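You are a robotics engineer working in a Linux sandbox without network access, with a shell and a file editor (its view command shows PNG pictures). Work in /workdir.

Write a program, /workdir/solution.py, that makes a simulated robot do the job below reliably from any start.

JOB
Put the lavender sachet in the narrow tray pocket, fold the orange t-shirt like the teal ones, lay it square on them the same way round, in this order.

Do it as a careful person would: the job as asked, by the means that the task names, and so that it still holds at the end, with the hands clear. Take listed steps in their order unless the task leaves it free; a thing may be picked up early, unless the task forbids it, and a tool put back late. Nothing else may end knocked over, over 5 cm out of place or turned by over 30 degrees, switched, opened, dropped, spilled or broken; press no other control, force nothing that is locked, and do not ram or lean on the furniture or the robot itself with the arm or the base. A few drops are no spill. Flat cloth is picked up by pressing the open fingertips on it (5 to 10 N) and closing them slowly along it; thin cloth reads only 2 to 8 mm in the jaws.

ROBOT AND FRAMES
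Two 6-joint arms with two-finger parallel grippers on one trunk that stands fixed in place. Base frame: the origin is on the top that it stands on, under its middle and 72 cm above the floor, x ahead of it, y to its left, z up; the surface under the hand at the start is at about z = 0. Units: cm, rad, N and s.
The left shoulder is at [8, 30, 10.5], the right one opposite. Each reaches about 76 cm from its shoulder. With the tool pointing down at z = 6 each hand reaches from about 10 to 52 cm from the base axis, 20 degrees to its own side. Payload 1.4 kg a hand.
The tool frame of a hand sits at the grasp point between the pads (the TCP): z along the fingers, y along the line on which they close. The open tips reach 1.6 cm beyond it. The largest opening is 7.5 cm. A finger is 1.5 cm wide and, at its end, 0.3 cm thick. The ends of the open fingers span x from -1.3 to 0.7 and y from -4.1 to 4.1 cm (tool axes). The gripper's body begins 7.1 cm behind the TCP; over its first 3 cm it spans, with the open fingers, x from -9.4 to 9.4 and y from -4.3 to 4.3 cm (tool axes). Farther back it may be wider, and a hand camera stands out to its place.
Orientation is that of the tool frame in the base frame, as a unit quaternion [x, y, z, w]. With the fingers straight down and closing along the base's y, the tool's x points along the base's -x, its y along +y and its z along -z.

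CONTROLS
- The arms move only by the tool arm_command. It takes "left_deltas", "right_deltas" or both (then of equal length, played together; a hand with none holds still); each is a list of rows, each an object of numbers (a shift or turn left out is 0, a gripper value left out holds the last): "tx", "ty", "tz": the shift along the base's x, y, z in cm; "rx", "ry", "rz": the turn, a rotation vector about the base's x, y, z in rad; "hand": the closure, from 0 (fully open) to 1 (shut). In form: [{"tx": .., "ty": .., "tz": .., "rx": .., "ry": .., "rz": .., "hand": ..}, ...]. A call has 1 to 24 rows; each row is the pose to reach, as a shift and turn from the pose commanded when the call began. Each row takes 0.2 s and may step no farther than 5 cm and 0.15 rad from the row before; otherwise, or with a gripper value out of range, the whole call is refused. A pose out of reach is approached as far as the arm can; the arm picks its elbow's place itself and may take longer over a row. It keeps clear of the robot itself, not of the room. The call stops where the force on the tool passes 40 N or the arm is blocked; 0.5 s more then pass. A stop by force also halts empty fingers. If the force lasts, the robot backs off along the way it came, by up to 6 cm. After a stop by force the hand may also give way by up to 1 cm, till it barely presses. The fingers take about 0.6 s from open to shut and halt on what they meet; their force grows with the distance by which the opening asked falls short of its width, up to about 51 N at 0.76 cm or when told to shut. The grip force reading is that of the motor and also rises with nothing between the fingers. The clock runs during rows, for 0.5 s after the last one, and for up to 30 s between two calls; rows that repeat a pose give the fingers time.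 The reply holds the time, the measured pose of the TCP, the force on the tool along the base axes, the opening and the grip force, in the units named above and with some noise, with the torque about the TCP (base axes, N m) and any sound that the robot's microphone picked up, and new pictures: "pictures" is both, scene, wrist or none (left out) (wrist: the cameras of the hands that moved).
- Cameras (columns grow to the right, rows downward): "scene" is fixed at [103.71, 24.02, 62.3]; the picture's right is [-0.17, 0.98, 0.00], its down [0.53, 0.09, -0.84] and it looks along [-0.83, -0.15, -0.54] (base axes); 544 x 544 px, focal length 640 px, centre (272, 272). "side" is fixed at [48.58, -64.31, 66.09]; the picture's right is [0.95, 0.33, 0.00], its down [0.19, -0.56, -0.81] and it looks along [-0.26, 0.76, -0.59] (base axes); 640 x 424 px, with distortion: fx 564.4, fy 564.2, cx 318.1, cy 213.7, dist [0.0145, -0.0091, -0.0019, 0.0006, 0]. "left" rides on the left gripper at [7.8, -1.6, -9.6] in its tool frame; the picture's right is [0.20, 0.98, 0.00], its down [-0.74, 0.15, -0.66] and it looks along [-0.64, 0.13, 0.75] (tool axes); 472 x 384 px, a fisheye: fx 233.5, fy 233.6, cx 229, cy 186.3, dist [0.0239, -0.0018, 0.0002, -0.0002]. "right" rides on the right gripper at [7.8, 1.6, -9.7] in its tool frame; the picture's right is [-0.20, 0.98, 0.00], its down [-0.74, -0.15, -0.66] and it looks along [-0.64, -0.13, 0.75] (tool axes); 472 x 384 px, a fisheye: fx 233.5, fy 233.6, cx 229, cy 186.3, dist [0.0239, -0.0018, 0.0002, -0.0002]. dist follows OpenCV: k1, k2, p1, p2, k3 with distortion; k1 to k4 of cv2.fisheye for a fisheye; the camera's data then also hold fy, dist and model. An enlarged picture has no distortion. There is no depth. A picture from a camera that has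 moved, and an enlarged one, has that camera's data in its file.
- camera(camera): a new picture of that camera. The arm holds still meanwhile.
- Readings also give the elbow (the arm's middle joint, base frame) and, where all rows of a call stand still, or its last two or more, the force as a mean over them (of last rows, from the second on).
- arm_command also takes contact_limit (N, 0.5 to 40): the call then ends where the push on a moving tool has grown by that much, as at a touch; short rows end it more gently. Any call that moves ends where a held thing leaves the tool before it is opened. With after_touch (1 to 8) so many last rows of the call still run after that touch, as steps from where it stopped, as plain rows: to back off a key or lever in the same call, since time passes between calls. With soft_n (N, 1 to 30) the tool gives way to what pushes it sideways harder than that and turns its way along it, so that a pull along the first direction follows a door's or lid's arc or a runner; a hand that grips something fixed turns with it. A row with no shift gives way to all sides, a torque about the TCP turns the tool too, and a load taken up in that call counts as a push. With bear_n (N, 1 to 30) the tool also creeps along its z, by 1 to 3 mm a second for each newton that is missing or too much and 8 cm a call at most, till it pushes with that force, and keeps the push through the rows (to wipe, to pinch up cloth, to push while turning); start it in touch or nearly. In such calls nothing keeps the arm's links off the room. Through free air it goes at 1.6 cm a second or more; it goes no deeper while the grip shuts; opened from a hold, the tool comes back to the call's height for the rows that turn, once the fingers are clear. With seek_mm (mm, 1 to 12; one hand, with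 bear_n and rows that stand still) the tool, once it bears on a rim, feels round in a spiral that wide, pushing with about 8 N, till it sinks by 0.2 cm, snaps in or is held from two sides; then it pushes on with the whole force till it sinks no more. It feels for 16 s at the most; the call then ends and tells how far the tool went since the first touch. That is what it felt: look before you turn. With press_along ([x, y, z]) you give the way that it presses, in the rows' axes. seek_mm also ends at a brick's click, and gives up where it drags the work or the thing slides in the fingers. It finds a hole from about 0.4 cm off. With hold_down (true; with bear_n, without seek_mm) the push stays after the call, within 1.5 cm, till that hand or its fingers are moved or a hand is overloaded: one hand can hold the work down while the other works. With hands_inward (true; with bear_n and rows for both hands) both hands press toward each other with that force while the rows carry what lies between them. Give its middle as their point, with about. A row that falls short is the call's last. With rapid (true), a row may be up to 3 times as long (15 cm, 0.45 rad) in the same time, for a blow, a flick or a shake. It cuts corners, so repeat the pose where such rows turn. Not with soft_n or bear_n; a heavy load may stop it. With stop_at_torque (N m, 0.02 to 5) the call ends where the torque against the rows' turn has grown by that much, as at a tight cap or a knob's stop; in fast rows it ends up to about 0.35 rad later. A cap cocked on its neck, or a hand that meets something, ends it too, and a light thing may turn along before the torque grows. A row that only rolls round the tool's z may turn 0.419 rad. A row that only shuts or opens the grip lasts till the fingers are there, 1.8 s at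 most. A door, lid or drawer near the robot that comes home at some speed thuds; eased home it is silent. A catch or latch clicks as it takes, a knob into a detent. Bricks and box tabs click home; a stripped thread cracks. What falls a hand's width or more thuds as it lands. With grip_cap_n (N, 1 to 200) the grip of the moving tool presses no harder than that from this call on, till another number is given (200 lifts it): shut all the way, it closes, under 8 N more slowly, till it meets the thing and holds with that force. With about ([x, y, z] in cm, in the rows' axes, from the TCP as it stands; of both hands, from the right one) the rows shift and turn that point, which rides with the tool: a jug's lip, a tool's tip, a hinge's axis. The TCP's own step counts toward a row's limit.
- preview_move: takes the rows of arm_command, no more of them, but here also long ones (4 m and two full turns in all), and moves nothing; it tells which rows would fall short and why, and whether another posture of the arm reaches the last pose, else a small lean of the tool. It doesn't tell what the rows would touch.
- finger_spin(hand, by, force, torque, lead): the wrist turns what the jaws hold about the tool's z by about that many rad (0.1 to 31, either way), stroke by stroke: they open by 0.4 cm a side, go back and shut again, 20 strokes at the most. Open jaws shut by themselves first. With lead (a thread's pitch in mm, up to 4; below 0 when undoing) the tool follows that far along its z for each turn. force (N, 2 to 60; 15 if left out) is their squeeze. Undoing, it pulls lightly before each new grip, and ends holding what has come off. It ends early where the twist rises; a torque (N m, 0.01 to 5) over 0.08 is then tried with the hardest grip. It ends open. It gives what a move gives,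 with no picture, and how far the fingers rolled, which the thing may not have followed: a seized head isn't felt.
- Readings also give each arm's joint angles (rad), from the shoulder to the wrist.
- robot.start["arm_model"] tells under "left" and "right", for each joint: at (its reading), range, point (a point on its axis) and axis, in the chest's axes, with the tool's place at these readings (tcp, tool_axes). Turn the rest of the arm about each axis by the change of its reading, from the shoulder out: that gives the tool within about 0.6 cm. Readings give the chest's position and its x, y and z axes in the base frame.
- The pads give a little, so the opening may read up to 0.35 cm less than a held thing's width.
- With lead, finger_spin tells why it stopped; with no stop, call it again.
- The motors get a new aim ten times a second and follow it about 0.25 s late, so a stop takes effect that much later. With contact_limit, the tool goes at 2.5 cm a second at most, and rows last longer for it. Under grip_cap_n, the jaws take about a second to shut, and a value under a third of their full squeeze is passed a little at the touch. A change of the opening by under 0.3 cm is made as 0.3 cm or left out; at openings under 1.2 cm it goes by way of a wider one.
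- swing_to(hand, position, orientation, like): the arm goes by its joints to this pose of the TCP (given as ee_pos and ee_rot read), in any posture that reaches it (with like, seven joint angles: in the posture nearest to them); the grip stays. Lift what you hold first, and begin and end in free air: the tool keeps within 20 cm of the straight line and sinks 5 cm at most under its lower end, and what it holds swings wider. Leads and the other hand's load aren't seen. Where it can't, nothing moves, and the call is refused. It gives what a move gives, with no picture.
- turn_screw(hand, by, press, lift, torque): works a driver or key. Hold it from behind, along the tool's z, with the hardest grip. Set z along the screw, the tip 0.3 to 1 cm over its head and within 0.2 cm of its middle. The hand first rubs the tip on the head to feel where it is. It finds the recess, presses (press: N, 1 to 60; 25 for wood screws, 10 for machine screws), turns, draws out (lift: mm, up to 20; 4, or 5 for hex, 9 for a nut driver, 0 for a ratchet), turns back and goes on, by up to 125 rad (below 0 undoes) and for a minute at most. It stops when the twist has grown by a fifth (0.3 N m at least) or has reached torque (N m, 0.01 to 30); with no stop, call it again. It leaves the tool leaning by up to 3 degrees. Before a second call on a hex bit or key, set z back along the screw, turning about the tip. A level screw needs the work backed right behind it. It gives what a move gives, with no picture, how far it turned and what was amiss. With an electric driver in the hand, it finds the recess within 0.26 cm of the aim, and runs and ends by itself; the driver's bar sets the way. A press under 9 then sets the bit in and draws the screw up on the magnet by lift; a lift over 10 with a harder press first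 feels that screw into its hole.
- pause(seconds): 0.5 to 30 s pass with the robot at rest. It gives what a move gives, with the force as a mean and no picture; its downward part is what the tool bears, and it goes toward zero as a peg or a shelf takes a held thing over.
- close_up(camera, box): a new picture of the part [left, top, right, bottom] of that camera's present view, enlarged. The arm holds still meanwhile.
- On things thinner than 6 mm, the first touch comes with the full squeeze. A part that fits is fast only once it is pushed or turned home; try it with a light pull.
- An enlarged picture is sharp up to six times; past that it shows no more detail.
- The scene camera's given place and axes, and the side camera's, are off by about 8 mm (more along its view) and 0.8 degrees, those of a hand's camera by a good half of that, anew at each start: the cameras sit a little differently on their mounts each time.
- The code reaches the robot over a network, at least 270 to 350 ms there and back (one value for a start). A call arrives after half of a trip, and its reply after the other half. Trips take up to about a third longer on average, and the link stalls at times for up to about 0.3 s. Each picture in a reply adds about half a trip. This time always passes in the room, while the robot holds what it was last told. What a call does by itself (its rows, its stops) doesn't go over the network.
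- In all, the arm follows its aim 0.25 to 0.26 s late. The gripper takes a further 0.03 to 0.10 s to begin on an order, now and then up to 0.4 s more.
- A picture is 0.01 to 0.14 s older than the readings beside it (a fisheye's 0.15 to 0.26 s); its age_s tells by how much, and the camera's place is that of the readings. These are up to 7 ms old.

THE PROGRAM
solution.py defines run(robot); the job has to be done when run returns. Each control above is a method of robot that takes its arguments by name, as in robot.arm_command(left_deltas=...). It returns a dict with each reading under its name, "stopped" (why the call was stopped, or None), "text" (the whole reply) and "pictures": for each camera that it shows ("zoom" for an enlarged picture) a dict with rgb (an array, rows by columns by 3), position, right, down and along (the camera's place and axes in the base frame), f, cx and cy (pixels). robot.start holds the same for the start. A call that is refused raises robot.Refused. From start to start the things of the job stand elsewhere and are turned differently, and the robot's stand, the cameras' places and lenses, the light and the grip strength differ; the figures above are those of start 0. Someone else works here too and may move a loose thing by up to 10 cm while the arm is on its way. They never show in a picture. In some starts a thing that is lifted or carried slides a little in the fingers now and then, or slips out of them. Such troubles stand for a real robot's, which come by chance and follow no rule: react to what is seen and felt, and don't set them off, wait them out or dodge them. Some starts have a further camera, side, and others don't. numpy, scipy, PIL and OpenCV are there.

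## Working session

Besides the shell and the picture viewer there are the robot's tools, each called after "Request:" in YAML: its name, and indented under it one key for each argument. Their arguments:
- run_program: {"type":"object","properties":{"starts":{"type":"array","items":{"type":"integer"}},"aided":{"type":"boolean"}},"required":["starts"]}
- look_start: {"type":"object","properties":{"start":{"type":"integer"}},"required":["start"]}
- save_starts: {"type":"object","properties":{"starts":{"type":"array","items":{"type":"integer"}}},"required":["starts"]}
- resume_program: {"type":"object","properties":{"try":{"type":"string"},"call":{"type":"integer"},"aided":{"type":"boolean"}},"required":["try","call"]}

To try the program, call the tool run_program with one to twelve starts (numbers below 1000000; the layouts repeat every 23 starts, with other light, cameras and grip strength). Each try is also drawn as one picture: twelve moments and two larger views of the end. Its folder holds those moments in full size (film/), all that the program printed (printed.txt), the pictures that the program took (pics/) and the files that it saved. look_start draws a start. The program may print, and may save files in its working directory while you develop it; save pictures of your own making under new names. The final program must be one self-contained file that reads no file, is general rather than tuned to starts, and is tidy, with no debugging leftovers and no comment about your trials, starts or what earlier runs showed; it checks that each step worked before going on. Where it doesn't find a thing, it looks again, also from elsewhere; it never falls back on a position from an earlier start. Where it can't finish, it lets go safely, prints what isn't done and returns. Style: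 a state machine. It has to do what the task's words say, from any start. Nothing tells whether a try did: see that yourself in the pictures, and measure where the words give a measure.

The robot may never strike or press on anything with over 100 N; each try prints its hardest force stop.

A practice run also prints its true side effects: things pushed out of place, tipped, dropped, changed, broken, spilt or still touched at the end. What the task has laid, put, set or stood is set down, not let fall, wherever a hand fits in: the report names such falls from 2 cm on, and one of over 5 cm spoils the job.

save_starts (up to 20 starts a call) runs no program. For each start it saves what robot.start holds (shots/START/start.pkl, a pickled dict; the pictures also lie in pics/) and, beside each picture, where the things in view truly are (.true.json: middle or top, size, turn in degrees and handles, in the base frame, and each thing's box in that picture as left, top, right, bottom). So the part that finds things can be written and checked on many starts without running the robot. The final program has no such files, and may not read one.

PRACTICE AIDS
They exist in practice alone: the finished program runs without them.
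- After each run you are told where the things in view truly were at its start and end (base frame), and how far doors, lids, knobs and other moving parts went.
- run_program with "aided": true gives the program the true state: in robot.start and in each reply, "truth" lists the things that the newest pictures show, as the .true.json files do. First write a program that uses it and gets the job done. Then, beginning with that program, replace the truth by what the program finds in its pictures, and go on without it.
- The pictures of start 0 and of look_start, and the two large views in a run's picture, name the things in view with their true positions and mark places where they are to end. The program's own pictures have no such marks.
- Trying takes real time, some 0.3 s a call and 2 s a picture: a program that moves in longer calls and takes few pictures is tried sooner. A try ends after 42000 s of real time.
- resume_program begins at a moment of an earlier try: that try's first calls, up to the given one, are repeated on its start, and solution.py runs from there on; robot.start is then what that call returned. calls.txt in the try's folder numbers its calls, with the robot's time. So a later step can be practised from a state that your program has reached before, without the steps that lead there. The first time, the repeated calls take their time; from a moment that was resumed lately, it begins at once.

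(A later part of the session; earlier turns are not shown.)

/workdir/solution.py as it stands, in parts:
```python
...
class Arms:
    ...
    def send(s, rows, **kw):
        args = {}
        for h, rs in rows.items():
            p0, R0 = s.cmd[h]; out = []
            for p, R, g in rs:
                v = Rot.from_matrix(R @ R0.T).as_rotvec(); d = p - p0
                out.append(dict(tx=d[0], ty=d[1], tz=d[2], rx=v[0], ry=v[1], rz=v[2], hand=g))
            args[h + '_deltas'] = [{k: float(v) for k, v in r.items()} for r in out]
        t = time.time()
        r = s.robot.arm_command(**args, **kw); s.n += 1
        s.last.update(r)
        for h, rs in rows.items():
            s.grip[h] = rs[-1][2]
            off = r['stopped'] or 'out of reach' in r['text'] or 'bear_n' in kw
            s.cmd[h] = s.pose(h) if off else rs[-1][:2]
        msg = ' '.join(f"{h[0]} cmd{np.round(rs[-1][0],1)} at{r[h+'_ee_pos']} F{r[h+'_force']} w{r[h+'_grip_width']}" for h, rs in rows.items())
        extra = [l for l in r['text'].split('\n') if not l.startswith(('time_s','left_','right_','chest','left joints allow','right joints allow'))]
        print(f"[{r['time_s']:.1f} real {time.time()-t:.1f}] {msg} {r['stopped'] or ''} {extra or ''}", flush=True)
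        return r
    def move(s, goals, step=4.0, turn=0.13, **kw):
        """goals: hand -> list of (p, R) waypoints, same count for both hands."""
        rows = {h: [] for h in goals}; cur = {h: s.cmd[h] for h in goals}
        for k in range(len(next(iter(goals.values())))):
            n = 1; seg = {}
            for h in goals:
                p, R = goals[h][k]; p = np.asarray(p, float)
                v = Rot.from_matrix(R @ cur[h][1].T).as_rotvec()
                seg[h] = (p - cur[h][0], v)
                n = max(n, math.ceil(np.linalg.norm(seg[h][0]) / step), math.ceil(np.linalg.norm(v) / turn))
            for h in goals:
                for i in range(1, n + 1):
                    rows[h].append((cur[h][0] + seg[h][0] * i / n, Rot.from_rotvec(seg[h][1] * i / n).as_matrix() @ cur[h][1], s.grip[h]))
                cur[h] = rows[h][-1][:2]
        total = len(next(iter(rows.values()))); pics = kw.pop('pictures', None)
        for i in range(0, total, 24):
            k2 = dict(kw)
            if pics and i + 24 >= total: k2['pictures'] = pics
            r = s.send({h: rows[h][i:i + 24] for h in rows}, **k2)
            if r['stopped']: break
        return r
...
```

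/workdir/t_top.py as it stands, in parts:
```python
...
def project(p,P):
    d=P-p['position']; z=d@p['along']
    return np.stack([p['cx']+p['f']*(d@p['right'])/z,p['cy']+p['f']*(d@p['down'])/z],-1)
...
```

```bash
cd /workdir
cat > dev/lib1.py <<'EOF'
import math, time, json, os
import numpy as np, cv2
from scipy.spatial.transform import Rotation as Rot

BASE = {'left': np.array([6.0, 30.0]), 'right': np.array([6.0, -30.0])}
HANDS = ('left', 'right'); SIDE = {'left': 1.0, 'right': -1.0}
UPPER, FORE, BEND, WRIST, TOOL_Z, TOOL_X = 26.4, 25.22, 0.2402, 7.4, 16.63, 4.41
DOWN = np.diag([-1.0, 1.0, -1.0])
_log = None
def log(*a):
    global _log
    if _log is None: _log = open('log.txt', 'w')
    print(*a, file=_log, flush=True)
def start_no(): return int(os.getcwd().split('start')[-1].split('_')[0])
def wrap(a): return (a + math.pi) % (2 * math.pi) - math.pi
def unit(v): v = np.asarray(v, float); return v / (np.linalg.norm(v) + 1e-9)
def angle(v): return math.atan2(v[1], v[0])
def azimuth(h, p): return angle(np.asarray(p[:2]) - BASE[h])
def turn(v): return cv2.Rodrigues(np.asarray(v, float))[0]
def turn_between(A, B): return Rot.from_matrix(B @ A.T).as_rotvec()
def lean(R, az, t): return turn([t * math.sin(az), -t * math.cos(az), 0.0]) @ R
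def tool(yaw, t=0.0, az=None): return lean(turn([0, 0, yaw]) @ DOWN, yaw if az is None else az, t)

def joints(hand, p, R):
    w = p - TOOL_Z * R[:, 2] - TOOL_X * R[:, 0]
    dx, dy = w[0] - BASE[hand][0], w[1] - BASE[hand][1]
    yaw = math.atan2(dy, dx); c, s = math.cos(yaw), math.sin(yaw)
    z = R[:, 2]
    side = math.asin(max(-1, min(1, c * z[1] - s * z[0])))
    pitch = math.atan2(c * z[0] + s * z[1], z[2])
    if pitch < -1.0: pitch += 2 * math.pi
    r = math.hypot(dx, dy) - WRIST * math.sin(pitch) - 2.0
    h = w[2] - WRIST * math.cos(pitch) - 10.5
    k = (r * r + h * h - UPPER ** 2 - FORE ** 2) / (2 * UPPER * FORE)
    if abs(k) > 1: return None
    e = math.acos(k)
    sh = math.atan2(r, h) - math.atan2(FORE * math.sin(e), UPPER + FORE * math.cos(e))
    x0 = np.array([math.cos(pitch) * c, math.cos(pitch) * s, -math.sin(pitch)])
    roll = math.atan2(-(x0 @ R[:, 1]), x0 @ R[:, 0])
    return yaw, sh, e, pitch - sh - e - BEND, side, roll

def in_reach(hand, p, R):
    q = joints(hand, p, R)
    return q is not None and abs(q[0]) < 2.4 and -1.4 < q[1] < 2.0 and 0.3 < q[2] < 2.7 and abs(q[3]) < 1.47 and abs(q[4]) < 1.45 and abs(q[5]) < 2.0

def reachable(hand, p, R):
    az = azimuth(hand, p)
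    for t in np.arange(0, 2.2, 0.025):
        Q = lean(R, az, t)
        if in_reach(hand, p, Q): return Q
    return None

def clear_of_base(hand, p, R):
    r = np.linalg.norm(p[:2] - BASE[hand]); q = joints(hand, p, R)
    return q is not None and (r >= 16.5 or (r >= 12.8 and 0.35 <= -SIDE[hand] * q[5] <= 0.95))

def grasp_turn(hand, xy, closing, z=1.0):
    """Level-tipped tool pose that closes as nearly along `closing` (angle) as the arm allows."""
    p = np.array([xy[0], xy[1], z]); best = None
    for dev in np.arange(-1.5, 1.51, 0.1):
        for flip in (-1, 1):
            yaw = closing + dev + flip * math.pi / 2
            for t in (0, 0.1, 0.2, 0.3, 0.4, 0.5, 0.6, 0.7):
                cost = abs(dev) + 0.8 * t + 0.1 * abs(wrap(yaw - azimuth(hand, p)))
                if best and cost >= best[0]: break
                R = tool(yaw, t)
                if in_reach(hand, p, R) and in_reach(hand, p + [0, 0, 3], R) and clear_of_base(hand, p, R) and abs(joints(hand, p, R)[5]) < 1.8:
                    best = (cost, R, yaw, t)
    return best and best[1:]

class Trouble(Exception): pass

class Arms:
    def __init__(s, robot):
        s.robot = robot; s.last = dict(robot.start); s.truths = []
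        s.cmd = {h: s.pose(h) for h in HANDS}; s.grip = {h: 0.0 for h in HANDS}
    def pose(s, h): return np.array(s.last[h + '_ee_pos'], float), Rot.from_quat(s.last[h + '_ee_rot']).as_matrix()
    def send(s, rows, **kw):
        args = {}
        for h, rs in rows.items():
            p0, R0 = s.cmd[h]
            args[h + '_deltas'] = [dict(zip(('tx', 'ty', 'tz', 'rx', 'ry', 'rz', 'hand'), map(float, (*(p - p0), *turn_between(R0, R), g)))) for p, R, g in rs]
        t = time.time(); r = s.robot.arm_command(**args, **kw); s.last.update(r)
        off = r['stopped'] or 'out of reach' in r['text']
        for h, rs in rows.items():
            s.grip[h] = rs[-1][2]; s.cmd[h] = s.pose(h) if off else rs[-1][:2]
        msg = ' '.join(f"{h[0]} cmd{np.round(rs[-1][0],1)} at{r[h+'_ee_pos']} Fz{r[h+'_force'][2]} w{r[h+'_grip_width']}" for h, rs in rows.items())
        extra = [l for l in r['text'].split('\n') if not l.startswith(('time_s','left_','right_','chest','left joints allow','right joints allow'))]
        log(f"[{r['time_s']:.1f} real {time.time()-t:.0f}] {msg} {extra or ''}")
        r['short'] = bool(off)
        return r
    def rows(s, keys, step=4.8):
        rows = {h: [] for h in keys}; cur = {h: (*s.cmd[h], s.grip[h]) for h in keys}
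        for k in range(len(next(iter(keys.values())))):
            n = 1; seg = {}
            for h in keys:
                p, R, g, m = keys[h][k]
                p = cur[h][0] if p is None else np.asarray(p, float)
                R = reachable(h, p, cur[h][1] if R is None else R)
                if R is None: raise Trouble(f'{h} cannot reach {p}')
                seg[h] = (p - cur[h][0], turn_between(cur[h][1], R), (cur[h][2] if g is None else g) - cur[h][2])
                n = max(n, m or 1, math.ceil(np.linalg.norm(seg[h][0]) / step), math.ceil(np.linalg.norm(seg[h][1]) / 0.145))
            for n in range(n, n + 40):
                part = {h: [] for h in keys}; ok = True
                for h in keys:
                    prev = cur[h][1]
                    for i in range(1, n + 1):
                        p = cur[h][0] + seg[h][0] * i / n; R = turn(seg[h][1] * i / n) @ cur[h][1]
                        Q = reachable(h, p, R); R = R if Q is None else Q
                        ok &= np.linalg.norm(turn_between(prev, R)) < 0.149; prev = R
                        part[h].append((p, R, min(1, max(0, cur[h][2] + seg[h][2] * i / n))))
                if ok: break
            else: raise Trouble('no smooth way')
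            for h in keys: rows[h] += part[h]; cur[h] = part[h][-1]
        return rows
    def run(s, keys, step=4.8, pictures=None, **kw):
        rows = s.rows(keys, step); total = len(next(iter(rows.values())))
        for i in range(0, total, 24):
            k2 = dict(kw)
            if pictures and i + 24 >= total: k2['pictures'] = pictures
            r = s.send({h: rows[h][i:i + 24] for h in rows}, **k2)
            if r['short']: break
        return r
    def shirt(s, tag=''):
        t = [t for t in s.last['truth'] if 'orange' in t['name']][0]
        log('TRUTH', tag, s.last['time_s'], json.dumps(t)); return t

def K(p=None, R=None, g=None, n=None): return (p, R, g, n)
def jaw(opening): return 1 - opening / 7.5
EOF
cat > dev/e008.py <<'EOF'
def P(xy, z): return np.array([xy[0], xy[1], z], float)

def pinch(A, spec, opening=4.0, z=0.7, top=9, pictures=None):
    keys = {}; out = {}
    for h, (xy, closing) in spec.items():
        g = grasp_turn(h, xy, closing)
        if g is None: raise Trouble(f'no grasp {h} {xy}')
        R, yaw, t = g; out[h] = (np.array(xy[:2]), R, yaw)
        log('pinch', h, np.round(xy, 1), 'closing', round(math.degrees(closing)), 'yaw', round(math.degrees(yaw)), 'lean', t)
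        keys[h] = [K(P(xy, top), R, jaw(opening))]
    A.run(keys, pictures='wrist')
    r = A.run({h: [K(P(xy, z + 2.8), R), K(P(xy, z + 0.2), R, n=3), K(P(xy, z + 0.1), R), K(P(xy, z - 0.2), R, 1, 5), K(P(xy, z), R, n=2)] for h, (xy, R, yaw) in out.items()}, pictures=pictures)
    for h in out:
        if r[h + '_grip_width'] < 0.08: log('EMPTY', h)
    return out

def release(h, A, opening=3.0):
    return [K(None, None, None, 1)]

def run(robot):
    try: job(robot)
    except Trouble as e: log('TROUBLE', e); print('trouble', e)

def job(robot):
    A = Arms(robot); n = start_no()
    order = [0, 1, 3, 4, 5, 6, 8, 10, 11, 12, 14, 20]; v = order.index(n)
    half, grab = (('hem', 'fold'), ('collar', 'fold'), ('collar', 'open'))[v % 3]
    f = (9.0, 10.0)[(v // 3) % 2]; hem_first = v >= 6
    log('variant', half, grab, f, hem_first)
    T = robot.start['truth']
    tray = [t for t in T if t['name'] == 'laundry tray'][0]
    pile = max((t for t in T if 'teal' in t['name']), key=lambda t: t['centre'][2])
    yc = float(np.clip(tray['centre'][1] - 12 - 24.5, -17, 3))
    def both(x, w, z, R=None, **k): return {h: K([x, yc + SIDE[h] * w / 2, z], tool(azimuth(h, [x, yc + SIDE[h] * w / 2])) if R is None else R[h], **k) for h in HANDS}
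    def go(*ks, **kw):
        r = A.run({h: [k[h] for k in ks] for h in ks[0]}, **kw)
        if r['stopped']: raise Trouble(r['stopped'])
        return r
    def zoom(tag):
        s = A.shirt(tag); p = A.last['pictures']['scene']
        c = np.array(s['corners'] + s['own_corners']) - p['position']; zz = c @ p['along']
        u = p['cx'] + p['f'] * (c @ p['right']) / zz; w = p['cy'] + p['f'] * (c @ p['down']) / zz
        robot.close_up(camera='scene', box=[int(max(0, u.min() - 35)), int(max(0, w.min() - 35)), int(min(543, u.max() + 35)), int(min(543, w.max() + 35))])
        return s
    def let_go(hands, tag, park=True):
        ps = {h: A.cmd[h][0] for h in hands}
        ks = [{h: K(ps[h] + [0, 0, 0.1], None, jaw(2.6), 2) for h in hands}, {h: K(ps[h] + [0, 0, 0.4], None, None, 2) for h in hands}, {h: K(ps[h] + [0, 0, 7], None, None, 2) for h in hands}]
        if park: ks.append({h: K([25, yc + SIDE[h] * 22, 20], tool(azimuth(h, [25, yc + SIDE[h] * 22]) * 0.3)) for h in hands})
        go(*ks, pictures='both' if park else None)
        return zoom(tag) if park else A.shirt(tag)
    # sleeves
    s = A.shirt('start'); c = np.array(s['centre']); oc = np.array(s['own_corners'])
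    d = unit(c[:2] - oc[2, :2])
    g = pinch(A, {'left': (oc[2, :2] + 1.6 * d, angle(d) + (math.pi / 2 if v % 2 else 0))}, top=13)
    go({'left': K(P(g['left'][0], 6), n=2)}, {'left': K([32, yc + 10, 18], tool(-0.6))}, {'left': K([33, yc + 15, 30], tool(-0.5))}, pictures='scene')
    s = zoom('one'); c = np.array(s['centre']); oc = np.array(s['own_corners']); d = unit(c[:2] - oc[3, :2])
    g = pinch(A, {'right': (oc[3, :2] + 1.5 * d, angle(d) + (math.pi / 2 if v % 2 else 0))})
    go({'left': K(n=2), 'right': K(P(g['right'][0], 6))}, both(28, 34, 32), both(23, 42, 40), pictures='scene'); A.shirt('hang')
    go(both(29, 42, 29), both(42, 42, 14), both(54, 42, 3.5))
    s = let_go(HANDS, 'spread')
    # hem
    oc = np.array(s['own_corners']); hem = {'left': oc[1, :2], 'right': oc[0, :2]}
    a = unit(hem['left'] - hem['right']); u = np.array([a[1], -a[0]])
    g = pinch(A, {h: (hem[h] + 1.3 * u - SIDE[h] * 1.3 * a, angle(a) - SIDE[h] * 0.4) for h in HANDS})
    w = 28.5; xh = max(15.5, 6 + math.sqrt(max(0, 13.5 ** 2 - (yc - w / 2 + 30) ** 2)))
    Rend = {h: grasp_turn(h, [xh, yc + SIDE[h] * w / 2], math.pi / 2 - SIDE[h] * 0.2, 3)[0] for h in HANDS}
    go({h: K(P(g[h][0] + 2 * u, 7), n=2) for h in HANDS}, both(42, w, 30), both(56, w, 50), both(58, w, 50, n=2), pictures='scene'); A.shirt('hemhang')
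    go(both(xh + 38, w, 41), both(xh + 18, w, 19), both(xh + 6, w, 7, Rend), both(xh, w, 3.0, Rend))
    def flap(spec, ends, height, endz=3.0):
        ks = []
        for k in range(1, 7):
            t = k * math.pi / 6
            ks.append({h: K(P(spec[h] + (ends[h] - spec[h]) * (1 - math.cos(t)) / 2, 1.8 + (endz - 1.8) * k / 6 + height[h] * math.sin(t))) for h in spec})
        go(*ks, step=3.0)
    if hem_first:
        A.shirt('laid'); st = {h: A.cmd[h][0][:2] for h in HANDS}; dd = w / 2 - f
        flap(st, {h: st[h] - [0, SIDE[h] * 2 * dd] for h in HANDS}, {h: 0.7 * dd for h in HANDS})
        s = let_go(HANDS, 'hemfold'); mid = np.array([xh, yc]); u = unit(np.array(s['neck'][:2]) - mid); a = np.array([-u[1], u[0]])
    else:
        s = let_go(HANDS, 'flat'); oc = np.array(s['own_corners']); mid = (oc[0, :2] + oc[1, :2]) / 2
        u = unit(np.array(s['neck'][:2]) - mid); a = np.array([-u[1], u[0]])
    def mirror(p, h): return p - 2 * ((p - mid) @ a - SIDE[h] * f) * a
    oc = np.array(s['own_corners']); tip = {'left': oc[2, :2], 'right': oc[3, :2]}
    todo = [h for h in HANDS if SIDE[h] * ((tip[h] - mid) @ a) > f + 2]
    if todo:
        g = pinch(A, {h: (tip[h] - SIDE[h] * 1.5 * a, angle(a)) for h in todo})
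        for h in todo:
            p = g[h][0]; e = mirror(p, h)
            flap({h: p}, {h: e}, {h: 0.35 * np.linalg.norm(e - p)}, 3.3)
            s = let_go([h], 'sleeve' + h)
    if not hem_first:
        oc = np.array(s['own_corners']); hem = {'left': oc[1, :2], 'right': oc[0, :2]}
        g = pinch(A, {h: (hem[h] + 1.5 * u - SIDE[h] * 1.2 * a, angle(a)) for h in HANDS})
        st = {h: g[h][0] for h in HANDS}; en = {h: mirror(st[h], h) for h in HANDS}
        flap(st, en, {h: 0.35 * np.linalg.norm(en[h] - st[h]) for h in HANDS})
        s = let_go(HANDS, 'hemfold')
    # half fold
    q = np.array(s['corners'])[:, :2]; al = (q - mid) @ u; lo = np.sort(al)[:2].mean(); hi = max(np.sort(al)[2:].mean(), (np.array(s['neck'][:2]) - mid) @ u)
    L = hi - lo; log('strip', lo, hi, L)
    if half == 'hem': a0, a1 = lo + 1.6, lo + 2 * (L - 22.3) - 1.6
    else: a0, a1 = hi - 3.0, hi - 2 * 22.3 + 3.0
    g = pinch(A, {h: (mid + a0 * u + SIDE[h] * (f - 1.6) * a, angle(a)) for h in HANDS}, opening=4.5)
    st = {h: g[h][0] for h in HANDS}; en = {h: st[h] + (a1 - a0) * u for h in HANDS}; ks = []
    for k in range(1, 9):
        t = k * math.pi / 8
        ks.append({h: K(P(st[h] + (en[h] - st[h]) * (1 - math.cos(t)) / 2, 1.8 + 2.5 * k / 8 + 0.36 * abs(a1 - a0) * math.sin(t)), tool(angle(u) - (SIDE[h] * 0.5 if half == 'collar' else 0.0)) if k > 1 else None) for h in HANDS})
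    go(*ks, step=3.5)
    s = let_go(HANDS, 'half')
    # transfer
    q = np.array(s['corners'])[:, :2]; o = np.argsort((q - mid) @ u); near, far = q[o[:2]].mean(0), q[o[2:]].mean(0); u = unit(far - near); Lp = np.linalg.norm(far - near)
    at_near = (half == 'hem') or grab == 'open'
    p = near + 1.8 * u if at_near else far - 1.8 * u
    g = pinch(A, {'left': (p, angle(u))}, opening=5.5, z=0.6, pictures='wrist')
    _, R, yaw = g['left']; pu = np.array([math.cos(math.radians(pile['yaw'] - 90)), math.sin(math.radians(pile['yaw'] - 90))]); pc = np.array(pile['centre'][:2])
    R2 = tool(yaw + angle(pu) - angle(u)); inw = u if at_near else -u
    L_ = lambda *a, **k: {'left': K(*a, **k)}
    sgn = 1 if grab == 'fold' else -1
    land = pc - sgn * Lp / 2 * pu; end = pc + sgn * (Lp / 2 - 1.8) * pu; top = pile['foot_top_z'][1]
    go(L_(P(p + inw * 2, 8), R, n=3), L_(P(p + inw * 10, 22), R), L_(P(p + inw * 12, top + Lp + 4), R), L_(P(land + sgn * 6 * pu, top + Lp + 4), R2), step=3.5, pictures='scene'); A.shirt('carry')
    go(L_(P(land + sgn * 2 * pu, top + Lp + 2), R2, n=3), L_(P(land + sgn * 3 * pu, top + Lp - 2), R2), L_(P(land + sgn * 13 * pu, top + 12), R2), L_(P(end, top + 3.5), R2), step=2.5, pictures='scene')
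    ps = A.cmd['left'][0]
    go(L_(ps + [0, 0, 0.1], None, jaw(4), 3), L_(ps + [0, 0, 0.5], n=2), L_(ps + [0, 0, 8]), L_([25, yc + 10, 25], tool(-0.5)), pictures='both')
    s = zoom('end'); log('PILE', json.dumps([t for t in A.last['truth'] if 'teal' in t['name']]))
EOF
cat > dev/mock0.py <<'EOF'
"""Kinematic stand-in for the robot: checks row limits and reach; shirt truth is scripted."""
import sys,pickle,json,os,numpy as np
from scipy.spatial.transform import Rotation as Rot
class Mock:
    class Refused(Exception): pass
    def __init__(s,n,mod):
        s.start=pickle.load(open(f'/workdir/shots/{n}/start.pkl','rb')); s.start['truth']=json.load(open(f'/workdir/shots/{n}/pics/000_scene.true.json'))['things']
        s.m=mod; s.t=0; s.cmd={h:(np.array(s.start[h+'_ee_pos']),Rot.from_quat(s.start[h+'_ee_rot'])) for h in ('left','right')}
    def arm_command(s,pictures=None,**k):
        r={'stopped':None,'text':'','pictures':s.start['pictures'],'truth':s.start['truth']}
        for h in s.cmd:
            rows=k.get(h+'_deltas')
            if rows:
                assert len(rows)<=24; n=len(rows); p0,R0=s.cmd[h]; pp,RR=p0,R0
                for i,w in enumerate(rows):
                    p=p0+[w['tx'],w['ty'],w['tz']]; R=Rot.from_rotvec([w['rx'],w['ry'],w['rz']])*R0
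                    assert np.linalg.norm(p-pp)<=5 and (R*RR.inv()).magnitude()<=.15
                    if not s.m.in_reach(h,p,R.as_matrix()): print('  reach',h,p.round(1),round(s.t,1))
                    elif p[2]<15 and not s.m.clear_of_base(h,p,R.as_matrix()): print('  base',h,p.round(1),round(s.t,1))
                    pp,RR=p,R
                s.cmd[h]=(pp,RR)
            r.update({h+'_ee_pos':s.cmd[h][0].round(2).tolist(),h+'_ee_rot':s.cmd[h][1].as_quat(),h+'_force':[0,0,0],h+'_grip_width':.3})
        s.t+=n*.2+.9; r['time_s']=s.t; return r
    def close_up(s,**k): s.t+=.55
EOF
cat dev/lib1.py dev/e008.py > solution.py
cat > /tmp/t.py <<'EOF'
import sys,os,time; sys.path[:0]=['/workdir','/workdir/dev']
import solution as S, numpy as np
from mock0 import Mock
os.chdir('/tmp')
for n in [0,1,3,4,5,6,8,10,11,12,14,20]:
    S.start_no=lambda:n; m=Mock(n,S)
    T=m.start['truth']; yc=float(np.clip([t for t in T if t['name']=='laundry tray'][0]['centre'][1]-36.5,-17,3)); x=max(14,5+np.sqrt(max(0,13.5**2-(yc+15.75)**2)))
    def shirt(s,tag=''):
        t=dict([t for t in T if 'orange' in t['name']][0])
        if tag=='one': t.update(own_corners=[[0,0,0]]*3+[[27,yc-3,0]],centre=[35,yc+6,5])
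        elif tag=='spread': t.update(own_corners=[[27,yc-15,0],[27,yc+15,0],[50,20,0],[50,-20,0]])
        elif tag!='start':
            L=22 if tag=='half' else 42; x0=x+(20 if tag=='half' and [0,1,3,4,5,6,8,10,11,12,14,20].index(n)%3==0 else 0)
            t.update(own_corners=[[x,yc-15.5,0],[x,yc+15.5,0],[x+32,yc+22,0],[x+32,yc-22,0]],neck=[x+42,yc,0],corners=[[x0,yc-9,0],[x0,yc+9,0],[x0+L,yc+9,0],[x0+L,yc-9,0]])
        return t
    S.Arms.shirt=shirt; t=time.time(); S.run(m); print(n,yc,'sim',round(m.t),'cpu',round(time.time()-t,1))
EOF
python3 /tmp/t.py 2>&1 | tail -60
```

```text
  base right [ 20.5 -24.4  14.5] 64.6
  base left [21.2 29.3  8.3] 102.2
  base left [21.2 29.3  8.3] 106.3
  base left [21.2 29.3  8.4] 106.3
  base left [21.2 29.3  8.4] 106.3
  base left [21.2 29.3  8.6] 106.3
  base left [21.2 29.3  8.8] 106.3
  base left [21.2 29.3 12.5] 106.3
3 -6.199999999999999 sim 111 cpu 0.3
  base right [ 17.9 -22.3  12.5] 40.5
  base right [ 20.5 -24.3  14.5] 64.2
trouble left cannot reach [21.50548256 29.78590453 28.8       ]
4 -6.100000000000001 sim 101 cpu 0.3
  base right [ 21.4 -24.6   5. ] 36.2
  base right [ 20.6 -27.1  13.3] 40.5
  base right [ 21.9 -28.5  14.5] 64.5
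  base right [ 20.4 -26.5  11.8] 64.5
  base right [ 17.8 -18.7   4.3] 81.4
  base right [ 17.8 -18.7   4.4] 86.5
  base right [ 17.8 -18.7   4.4] 86.5
  base right [ 17.8 -18.7   4.6] 86.5
  base right [ 17.8 -18.7   4.7] 86.5
  base right [ 17.8 -18.7   8. ] 86.5
  base right [ 17.8 -18.7  11.3] 86.5
  base right [ 19.2 -21.4  13. ] 86.5
  base right [ 20.7 -24.1  14.8] 86.5
5 -10.3 sim 111 cpu 0.3
  base right [ 18.6 -20.6   5. ] 35.6
  base right [ 18.  -22.5  12.5] 39.9
  base right [ 20.6 -24.5  14.5] 63.6
  base left [22.2 30.  10. ] 100.6
  base left [20.8 30.   8.3] 100.6
  base left [20.8 30.   8.3] 104.7
  base left [20.8 30.   8.4] 104.7
  base left [20.8 30.   8.4] 104.7
  base left [20.8 30.   8.6] 104.7
  base left [20.8 30.   8.8] 104.7
  base left [20.8 30.  12.5] 104.7
6 -6.300000000000001 sim 109 cpu 0.2
  base right [ 18.7 -20.6   5. ] 40.4
trouble left cannot reach [21.30548256 29.48590453 28.8       ]
8 -6.399999999999999 sim 97 cpu 0.2
  base right [ 21.7 -25.6   5. ] 35.6
  base right [ 19.5 -21.6  13. ] 77.6
  base right [ 20.9 -24.5  14.8] 77.6
10 -11.3 sim 102 cpu 0.2
  base right [ 19.1 -21.1   5. ] 36.4
  base left [21.7 29.6 10. ] 93.6
  base left [20.3 29.7  8.3] 93.6
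  base left [20.3 29.7  8.3] 97.7
  base left [20.3 29.7  8.4] 97.7
  base left [20.3 29.7  8.4] 97.7
  base left [20.3 29.7  8.6] 97.7
  base left [20.3 29.7  8.8] 97.7
  base left [20.3 29.7 12.5] 97.7
11 -6.800000000000001 sim 102 cpu 0.3
12 3.0 sim 101 cpu 0.2
trouble left cannot reach [19.70137074 35.24292834 28.8       ]
14 -0.7999999999999972 sim 96 cpu 0.2
20 3.0 sim 101 cpu 0.2
```

```bash
cd /workdir && ls -la . dev runs | head -100
```

```text
.:
total 56
drwxr-xr-x  7 agent agent  4096 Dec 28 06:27 .
drwxr-xr-x 22 root  root   4096 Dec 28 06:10 ..
drwxr-xr-x  2 agent agent  4096 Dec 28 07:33 dev
-rw-r--r--  1 agent agent   942 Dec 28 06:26 mont.py
drwxr-xr-x  2 agent agent  4096 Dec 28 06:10 pics
drwxr-xr-x 22 agent agent  4096 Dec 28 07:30 runs
drwxr-xr-x 28 agent agent  4096 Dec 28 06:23 shots
-rw-r--r--  1 agent agent 15067 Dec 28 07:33 solution.py
drwxr-xr-x  3 agent agent  4096 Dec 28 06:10 start0
-rw-r--r--  1 agent agent   851 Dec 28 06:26 t_top.py

dev:
total 40
drwxr-xr-x 2 agent agent 4096 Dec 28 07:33 .
drwxr-xr-x 7 agent agent 4096 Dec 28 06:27 ..
-rw-r--r-- 1 agent agent 8382 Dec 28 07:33 e008.py
-rw-r--r-- 1 agent agent 7397 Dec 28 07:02 lib0.py
-rw-r--r-- 1 agent agent 6685 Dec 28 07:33 lib1.py
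-rw-r--r-- 1 agent agent 1582 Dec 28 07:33 mock0.py

runs:
total 88
drwxr-xr-x 22 agent agent 4096 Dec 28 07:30 .
drwxr-xr-x  7 agent agent 4096 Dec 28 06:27 ..
drwxr-xr-x  4 agent agent 4096 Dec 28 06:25 003_start0
drwxr-xr-x  4 agent agent 4096 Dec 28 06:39 004_start0
drwxr-xr-x  4 agent agent 4096 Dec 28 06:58 005_start1
drwxr-xr-x  4 agent agent 4096 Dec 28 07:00 005_start12
drwxr-xr-x  4 agent agent 4096 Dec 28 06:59 005_start3
drwxr-xr-x  4 agent agent 4096 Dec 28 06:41 005_start4
drwxr-xr-x  4 agent agent 4096 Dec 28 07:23 006_start0
drwxr-xr-x  4 agent agent 4096 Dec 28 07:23 006_start1
drwxr-xr-x  4 agent agent 4096 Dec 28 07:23 006_start10
drwxr-xr-x  4 agent agent 4096 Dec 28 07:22 006_start11
drwxr-xr-x  4 agent agent 4096 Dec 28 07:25 006_start12
drwxr-xr-x  4 agent agent 4096 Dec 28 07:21 006_start14
drwxr-xr-x  4 agent agent 4096 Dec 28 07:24 006_start20
drwxr-xr-x  4 agent agent 4096 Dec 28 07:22 006_start3
drwxr-xr-x  4 agent agent 4096 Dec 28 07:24 006_start4
drwxr-xr-x  4 agent agent 4096 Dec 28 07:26 006_start5
drwxr-xr-x  4 agent agent 4096 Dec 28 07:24 006_start6
drwxr-xr-x  4 agent agent 4096 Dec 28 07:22 006_start8
drwxr-xr-x  4 agent agent 4096 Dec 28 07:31 007_start0
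drwxr-xr-x  4 agent agent 4096 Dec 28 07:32 007_start23
```

```bash
cd /workdir && cat dev/lib1.py
```

```text
import math, time, json, os
import numpy as np, cv2
from scipy.spatial.transform import Rotation as Rot

BASE = {'left': np.array([6.0, 30.0]), 'right': np.array([6.0, -30.0])}
HANDS = ('left', 'right'); SIDE = {'left': 1.0, 'right': -1.0}
UPPER, FORE, BEND, WRIST, TOOL_Z, TOOL_X = 26.4, 25.22, 0.2402, 7.4, 16.63, 4.41
DOWN = np.diag([-1.0, 1.0, -1.0])
_log = None
def log(*a):
    global _log
    if _log is None: _log = open('log.txt', 'w')
    print(*a, file=_log, flush=True)
def start_no(): return int(os.getcwd().split('start')[-1].split('_')[0])
def wrap(a): return (a + math.pi) % (2 * math.pi) - math.pi
def unit(v): v = np.asarray(v, float); return v / (np.linalg.norm(v) + 1e-9)
def angle(v): return math.atan2(v[1], v[0])
def azimuth(h, p): return angle(np.asarray(p[:2]) - BASE[h])
def turn(v): return cv2.Rodrigues(np.asarray(v, float))[0]
def turn_between(A, B): return Rot.from_matrix(B @ A.T).as_rotvec()
def lean(R, az, t): return turn([t * math.sin(az), -t * math.cos(az), 0.0]) @ R
def tool(yaw, t=0.0, az=None): return lean(turn([0, 0, yaw]) @ DOWN, yaw if az is None else az, t)

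def joints(hand, p, R):
    w = p - TOOL_Z * R[:, 2] - TOOL_X * R[:, 0]
    dx, dy = w[0] - BASE[hand][0], w[1] - BASE[hand][1]
    yaw = math.atan2(dy, dx); c, s = math.cos(yaw), math.sin(yaw)
    z = R[:, 2]
    side = math.asin(max(-1, min(1, c * z[1] - s * z[0])))
    pitch = math.atan2(c * z[0] + s * z[1], z[2])
    if pitch < -1.0: pitch += 2 * math.pi
    r = math.hypot(dx, dy) - WRIST * math.sin(pitch) - 2.0
    h = w[2] - WRIST * math.cos(pitch) - 10.5
    k = (r * r + h * h - UPPER ** 2 - FORE ** 2) / (2 * UPPER * FORE)
    if abs(k) > 1: return None
    e = math.acos(k)
    sh = math.atan2(r, h) - math.atan2(FORE * math.sin(e), UPPER + FORE * math.cos(e))
    x0 = np.array([math.cos(pitch) * c, math.cos(pitch) * s, -math.sin(pitch)])
    roll = math.atan2(-(x0 @ R[:, 1]), x0 @ R[:, 0])
    return yaw, sh, e, pitch - sh - e - BEND, side, roll

def in_reach(hand, p, R):
    q = joints(hand, p, R)
    return q is not None and abs(q[0]) < 2.4 and -1.4 < q[1] < 2.0 and 0.3 < q[2] < 2.7 and abs(q[3]) < 1.47 and abs(q[4]) < 1.45 and abs(q[5]) < 2.0

def reachable(hand, p, R):
    az = azimuth(hand, p)
    for t in np.arange(0, 2.2, 0.025):
        Q = lean(R, az, t)
        if in_reach(hand, p, Q): return Q
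    return None

def clear_of_base(hand, p, R):
    r = np.linalg.norm(p[:2] - BASE[hand]); q = joints(hand, p, R)
    return q is not None and (r >= 16.5 or (r >= 12.8 and 0.35 <= -SIDE[hand] * q[5] <= 0.95))

def grasp_turn(hand, xy, closing, z=1.0):
    """Level-tipped tool pose that closes as nearly along `closing` (angle) as the arm allows."""
    p = np.array([xy[0], xy[1], z]); best = None
    for dev in np.arange(-1.5, 1.51, 0.1):
        for flip in (-1, 1):
            yaw = closing + dev + flip * math.pi / 2
            for t in (0, 0.1, 0.2, 0.3, 0.4, 0.5, 0.6, 0.7):
                cost = abs(dev) + 0.8 * t + 0.1 * abs(wrap(yaw - azimuth(hand, p)))
                if best and cost >= best[0]: break
                R = tool(yaw, t)
                if in_reach(hand, p, R) and in_reach(hand, p + [0, 0, 3], R) and clear_of_base(hand, p, R) and abs(joints(hand, p, R)[5]) < 1.8:
                    best = (cost, R, yaw, t)
    return best and best[1:]

class Trouble(Exception): pass

class Arms:
    def __init__(s, robot):
        s.robot = robot; s.last = dict(robot.start); s.truths = []
        s.cmd = {h: s.pose(h) for h in HANDS}; s.grip = {h: 0.0 for h in HANDS}
    def pose(s, h): return np.array(s.last[h + '_ee_pos'], float), Rot.from_quat(s.last[h + '_ee_rot']).as_matrix()
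    def send(s, rows, **kw):
        args = {}
        for h, rs in rows.items():
            p0, R0 = s.cmd[h]
            args[h + '_deltas'] = [dict(zip(('tx', 'ty', 'tz', 'rx', 'ry', 'rz', 'hand'), map(float, (*(p - p0), *turn_between(R0, R), g)))) for p, R, g in rs]
        t = time.time(); r = s.robot.arm_command(**args, **kw); s.last.update(r)
        off = r['stopped'] or 'out of reach' in r['text']
        for h, rs in rows.items():
            s.grip[h] = rs[-1][2]; s.cmd[h] = s.pose(h) if off else rs[-1][:2]
        msg = ' '.join(f"{h[0]} cmd{np.round(rs[-1][0],1)} at{r[h+'_ee_pos']} Fz{r[h+'_force'][2]} w{r[h+'_grip_width']}" for h, rs in rows.items())
        extra = [l for l in r['text'].split('\n') if not l.startswith(('time_s','left_','right_','chest','left joints allow','right joints allow'))]
        log(f"[{r['time_s']:.1f} real {time.time()-t:.0f}] {msg} {extra or ''}")
        r['short'] = bool(off)
        return r
    def rows(s, keys, step=4.8):
        rows = {h: [] for h in keys}; cur = {h: (*s.cmd[h], s.grip[h]) for h in keys}
        for k in range(len(next(iter(keys.values())))):
            n = 1; seg = {}
            for h in keys:
                p, R, g, m = keys[h][k]
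                p = cur[h][0] if p is None else np.asarray(p, float)
                R = reachable(h, p, cur[h][1] if R is None else R)
                if R is None: raise Trouble(f'{h} cannot reach {p}')
                seg[h] = (p - cur[h][0], turn_between(cur[h][1], R), (cur[h][2] if g is None else g) - cur[h][2])
                n = max(n, m or 1, math.ceil(np.linalg.norm(seg[h][0]) / step), math.ceil(np.linalg.norm(seg[h][1]) / 0.145))
            for n in range(n, n + 40):
                part = {h: [] for h in keys}; ok = True
                for h in keys:
                    prev = cur[h][1]
                    for i in range(1, n + 1):
                        p = cur[h][0] + seg[h][0] * i / n; R = turn(seg[h][1] * i / n) @ cur[h][1]
                        Q = reachable(h, p, R); R = R if Q is None else Q
                        ok &= np.linalg.norm(turn_between(prev, R)) < 0.149; prev = R
                        part[h].append((p, R, min(1, max(0, cur[h][2] + seg[h][2] * i / n))))
                if ok: break
            else: raise Trouble('no smooth way')
            for h in keys: rows[h] += part[h]; cur[h] = part[h][-1]
        return rows
    def run(s, keys, step=4.8, pictures=None, **kw):
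        rows = s.rows(keys, step); total = len(next(iter(rows.values())))
        for i in range(0, total, 24):
            k2 = dict(kw)
            if pictures and i + 24 >= total: k2['pictures'] = pictures
            r = s.send({h: rows[h][i:i + 24] for h in rows}, **k2)
            if r['short']: break
        return r
    def shirt(s, tag=''):
        t = [t for t in s.last['truth'] if 'orange' in t['name']][0]
        log('TRUTH', tag, s.last['time_s'], json.dumps(t)); return t

def K(p=None, R=None, g=None, n=None): return (p, R, g, n)
def jaw(opening): return 1 - opening / 7.5
```

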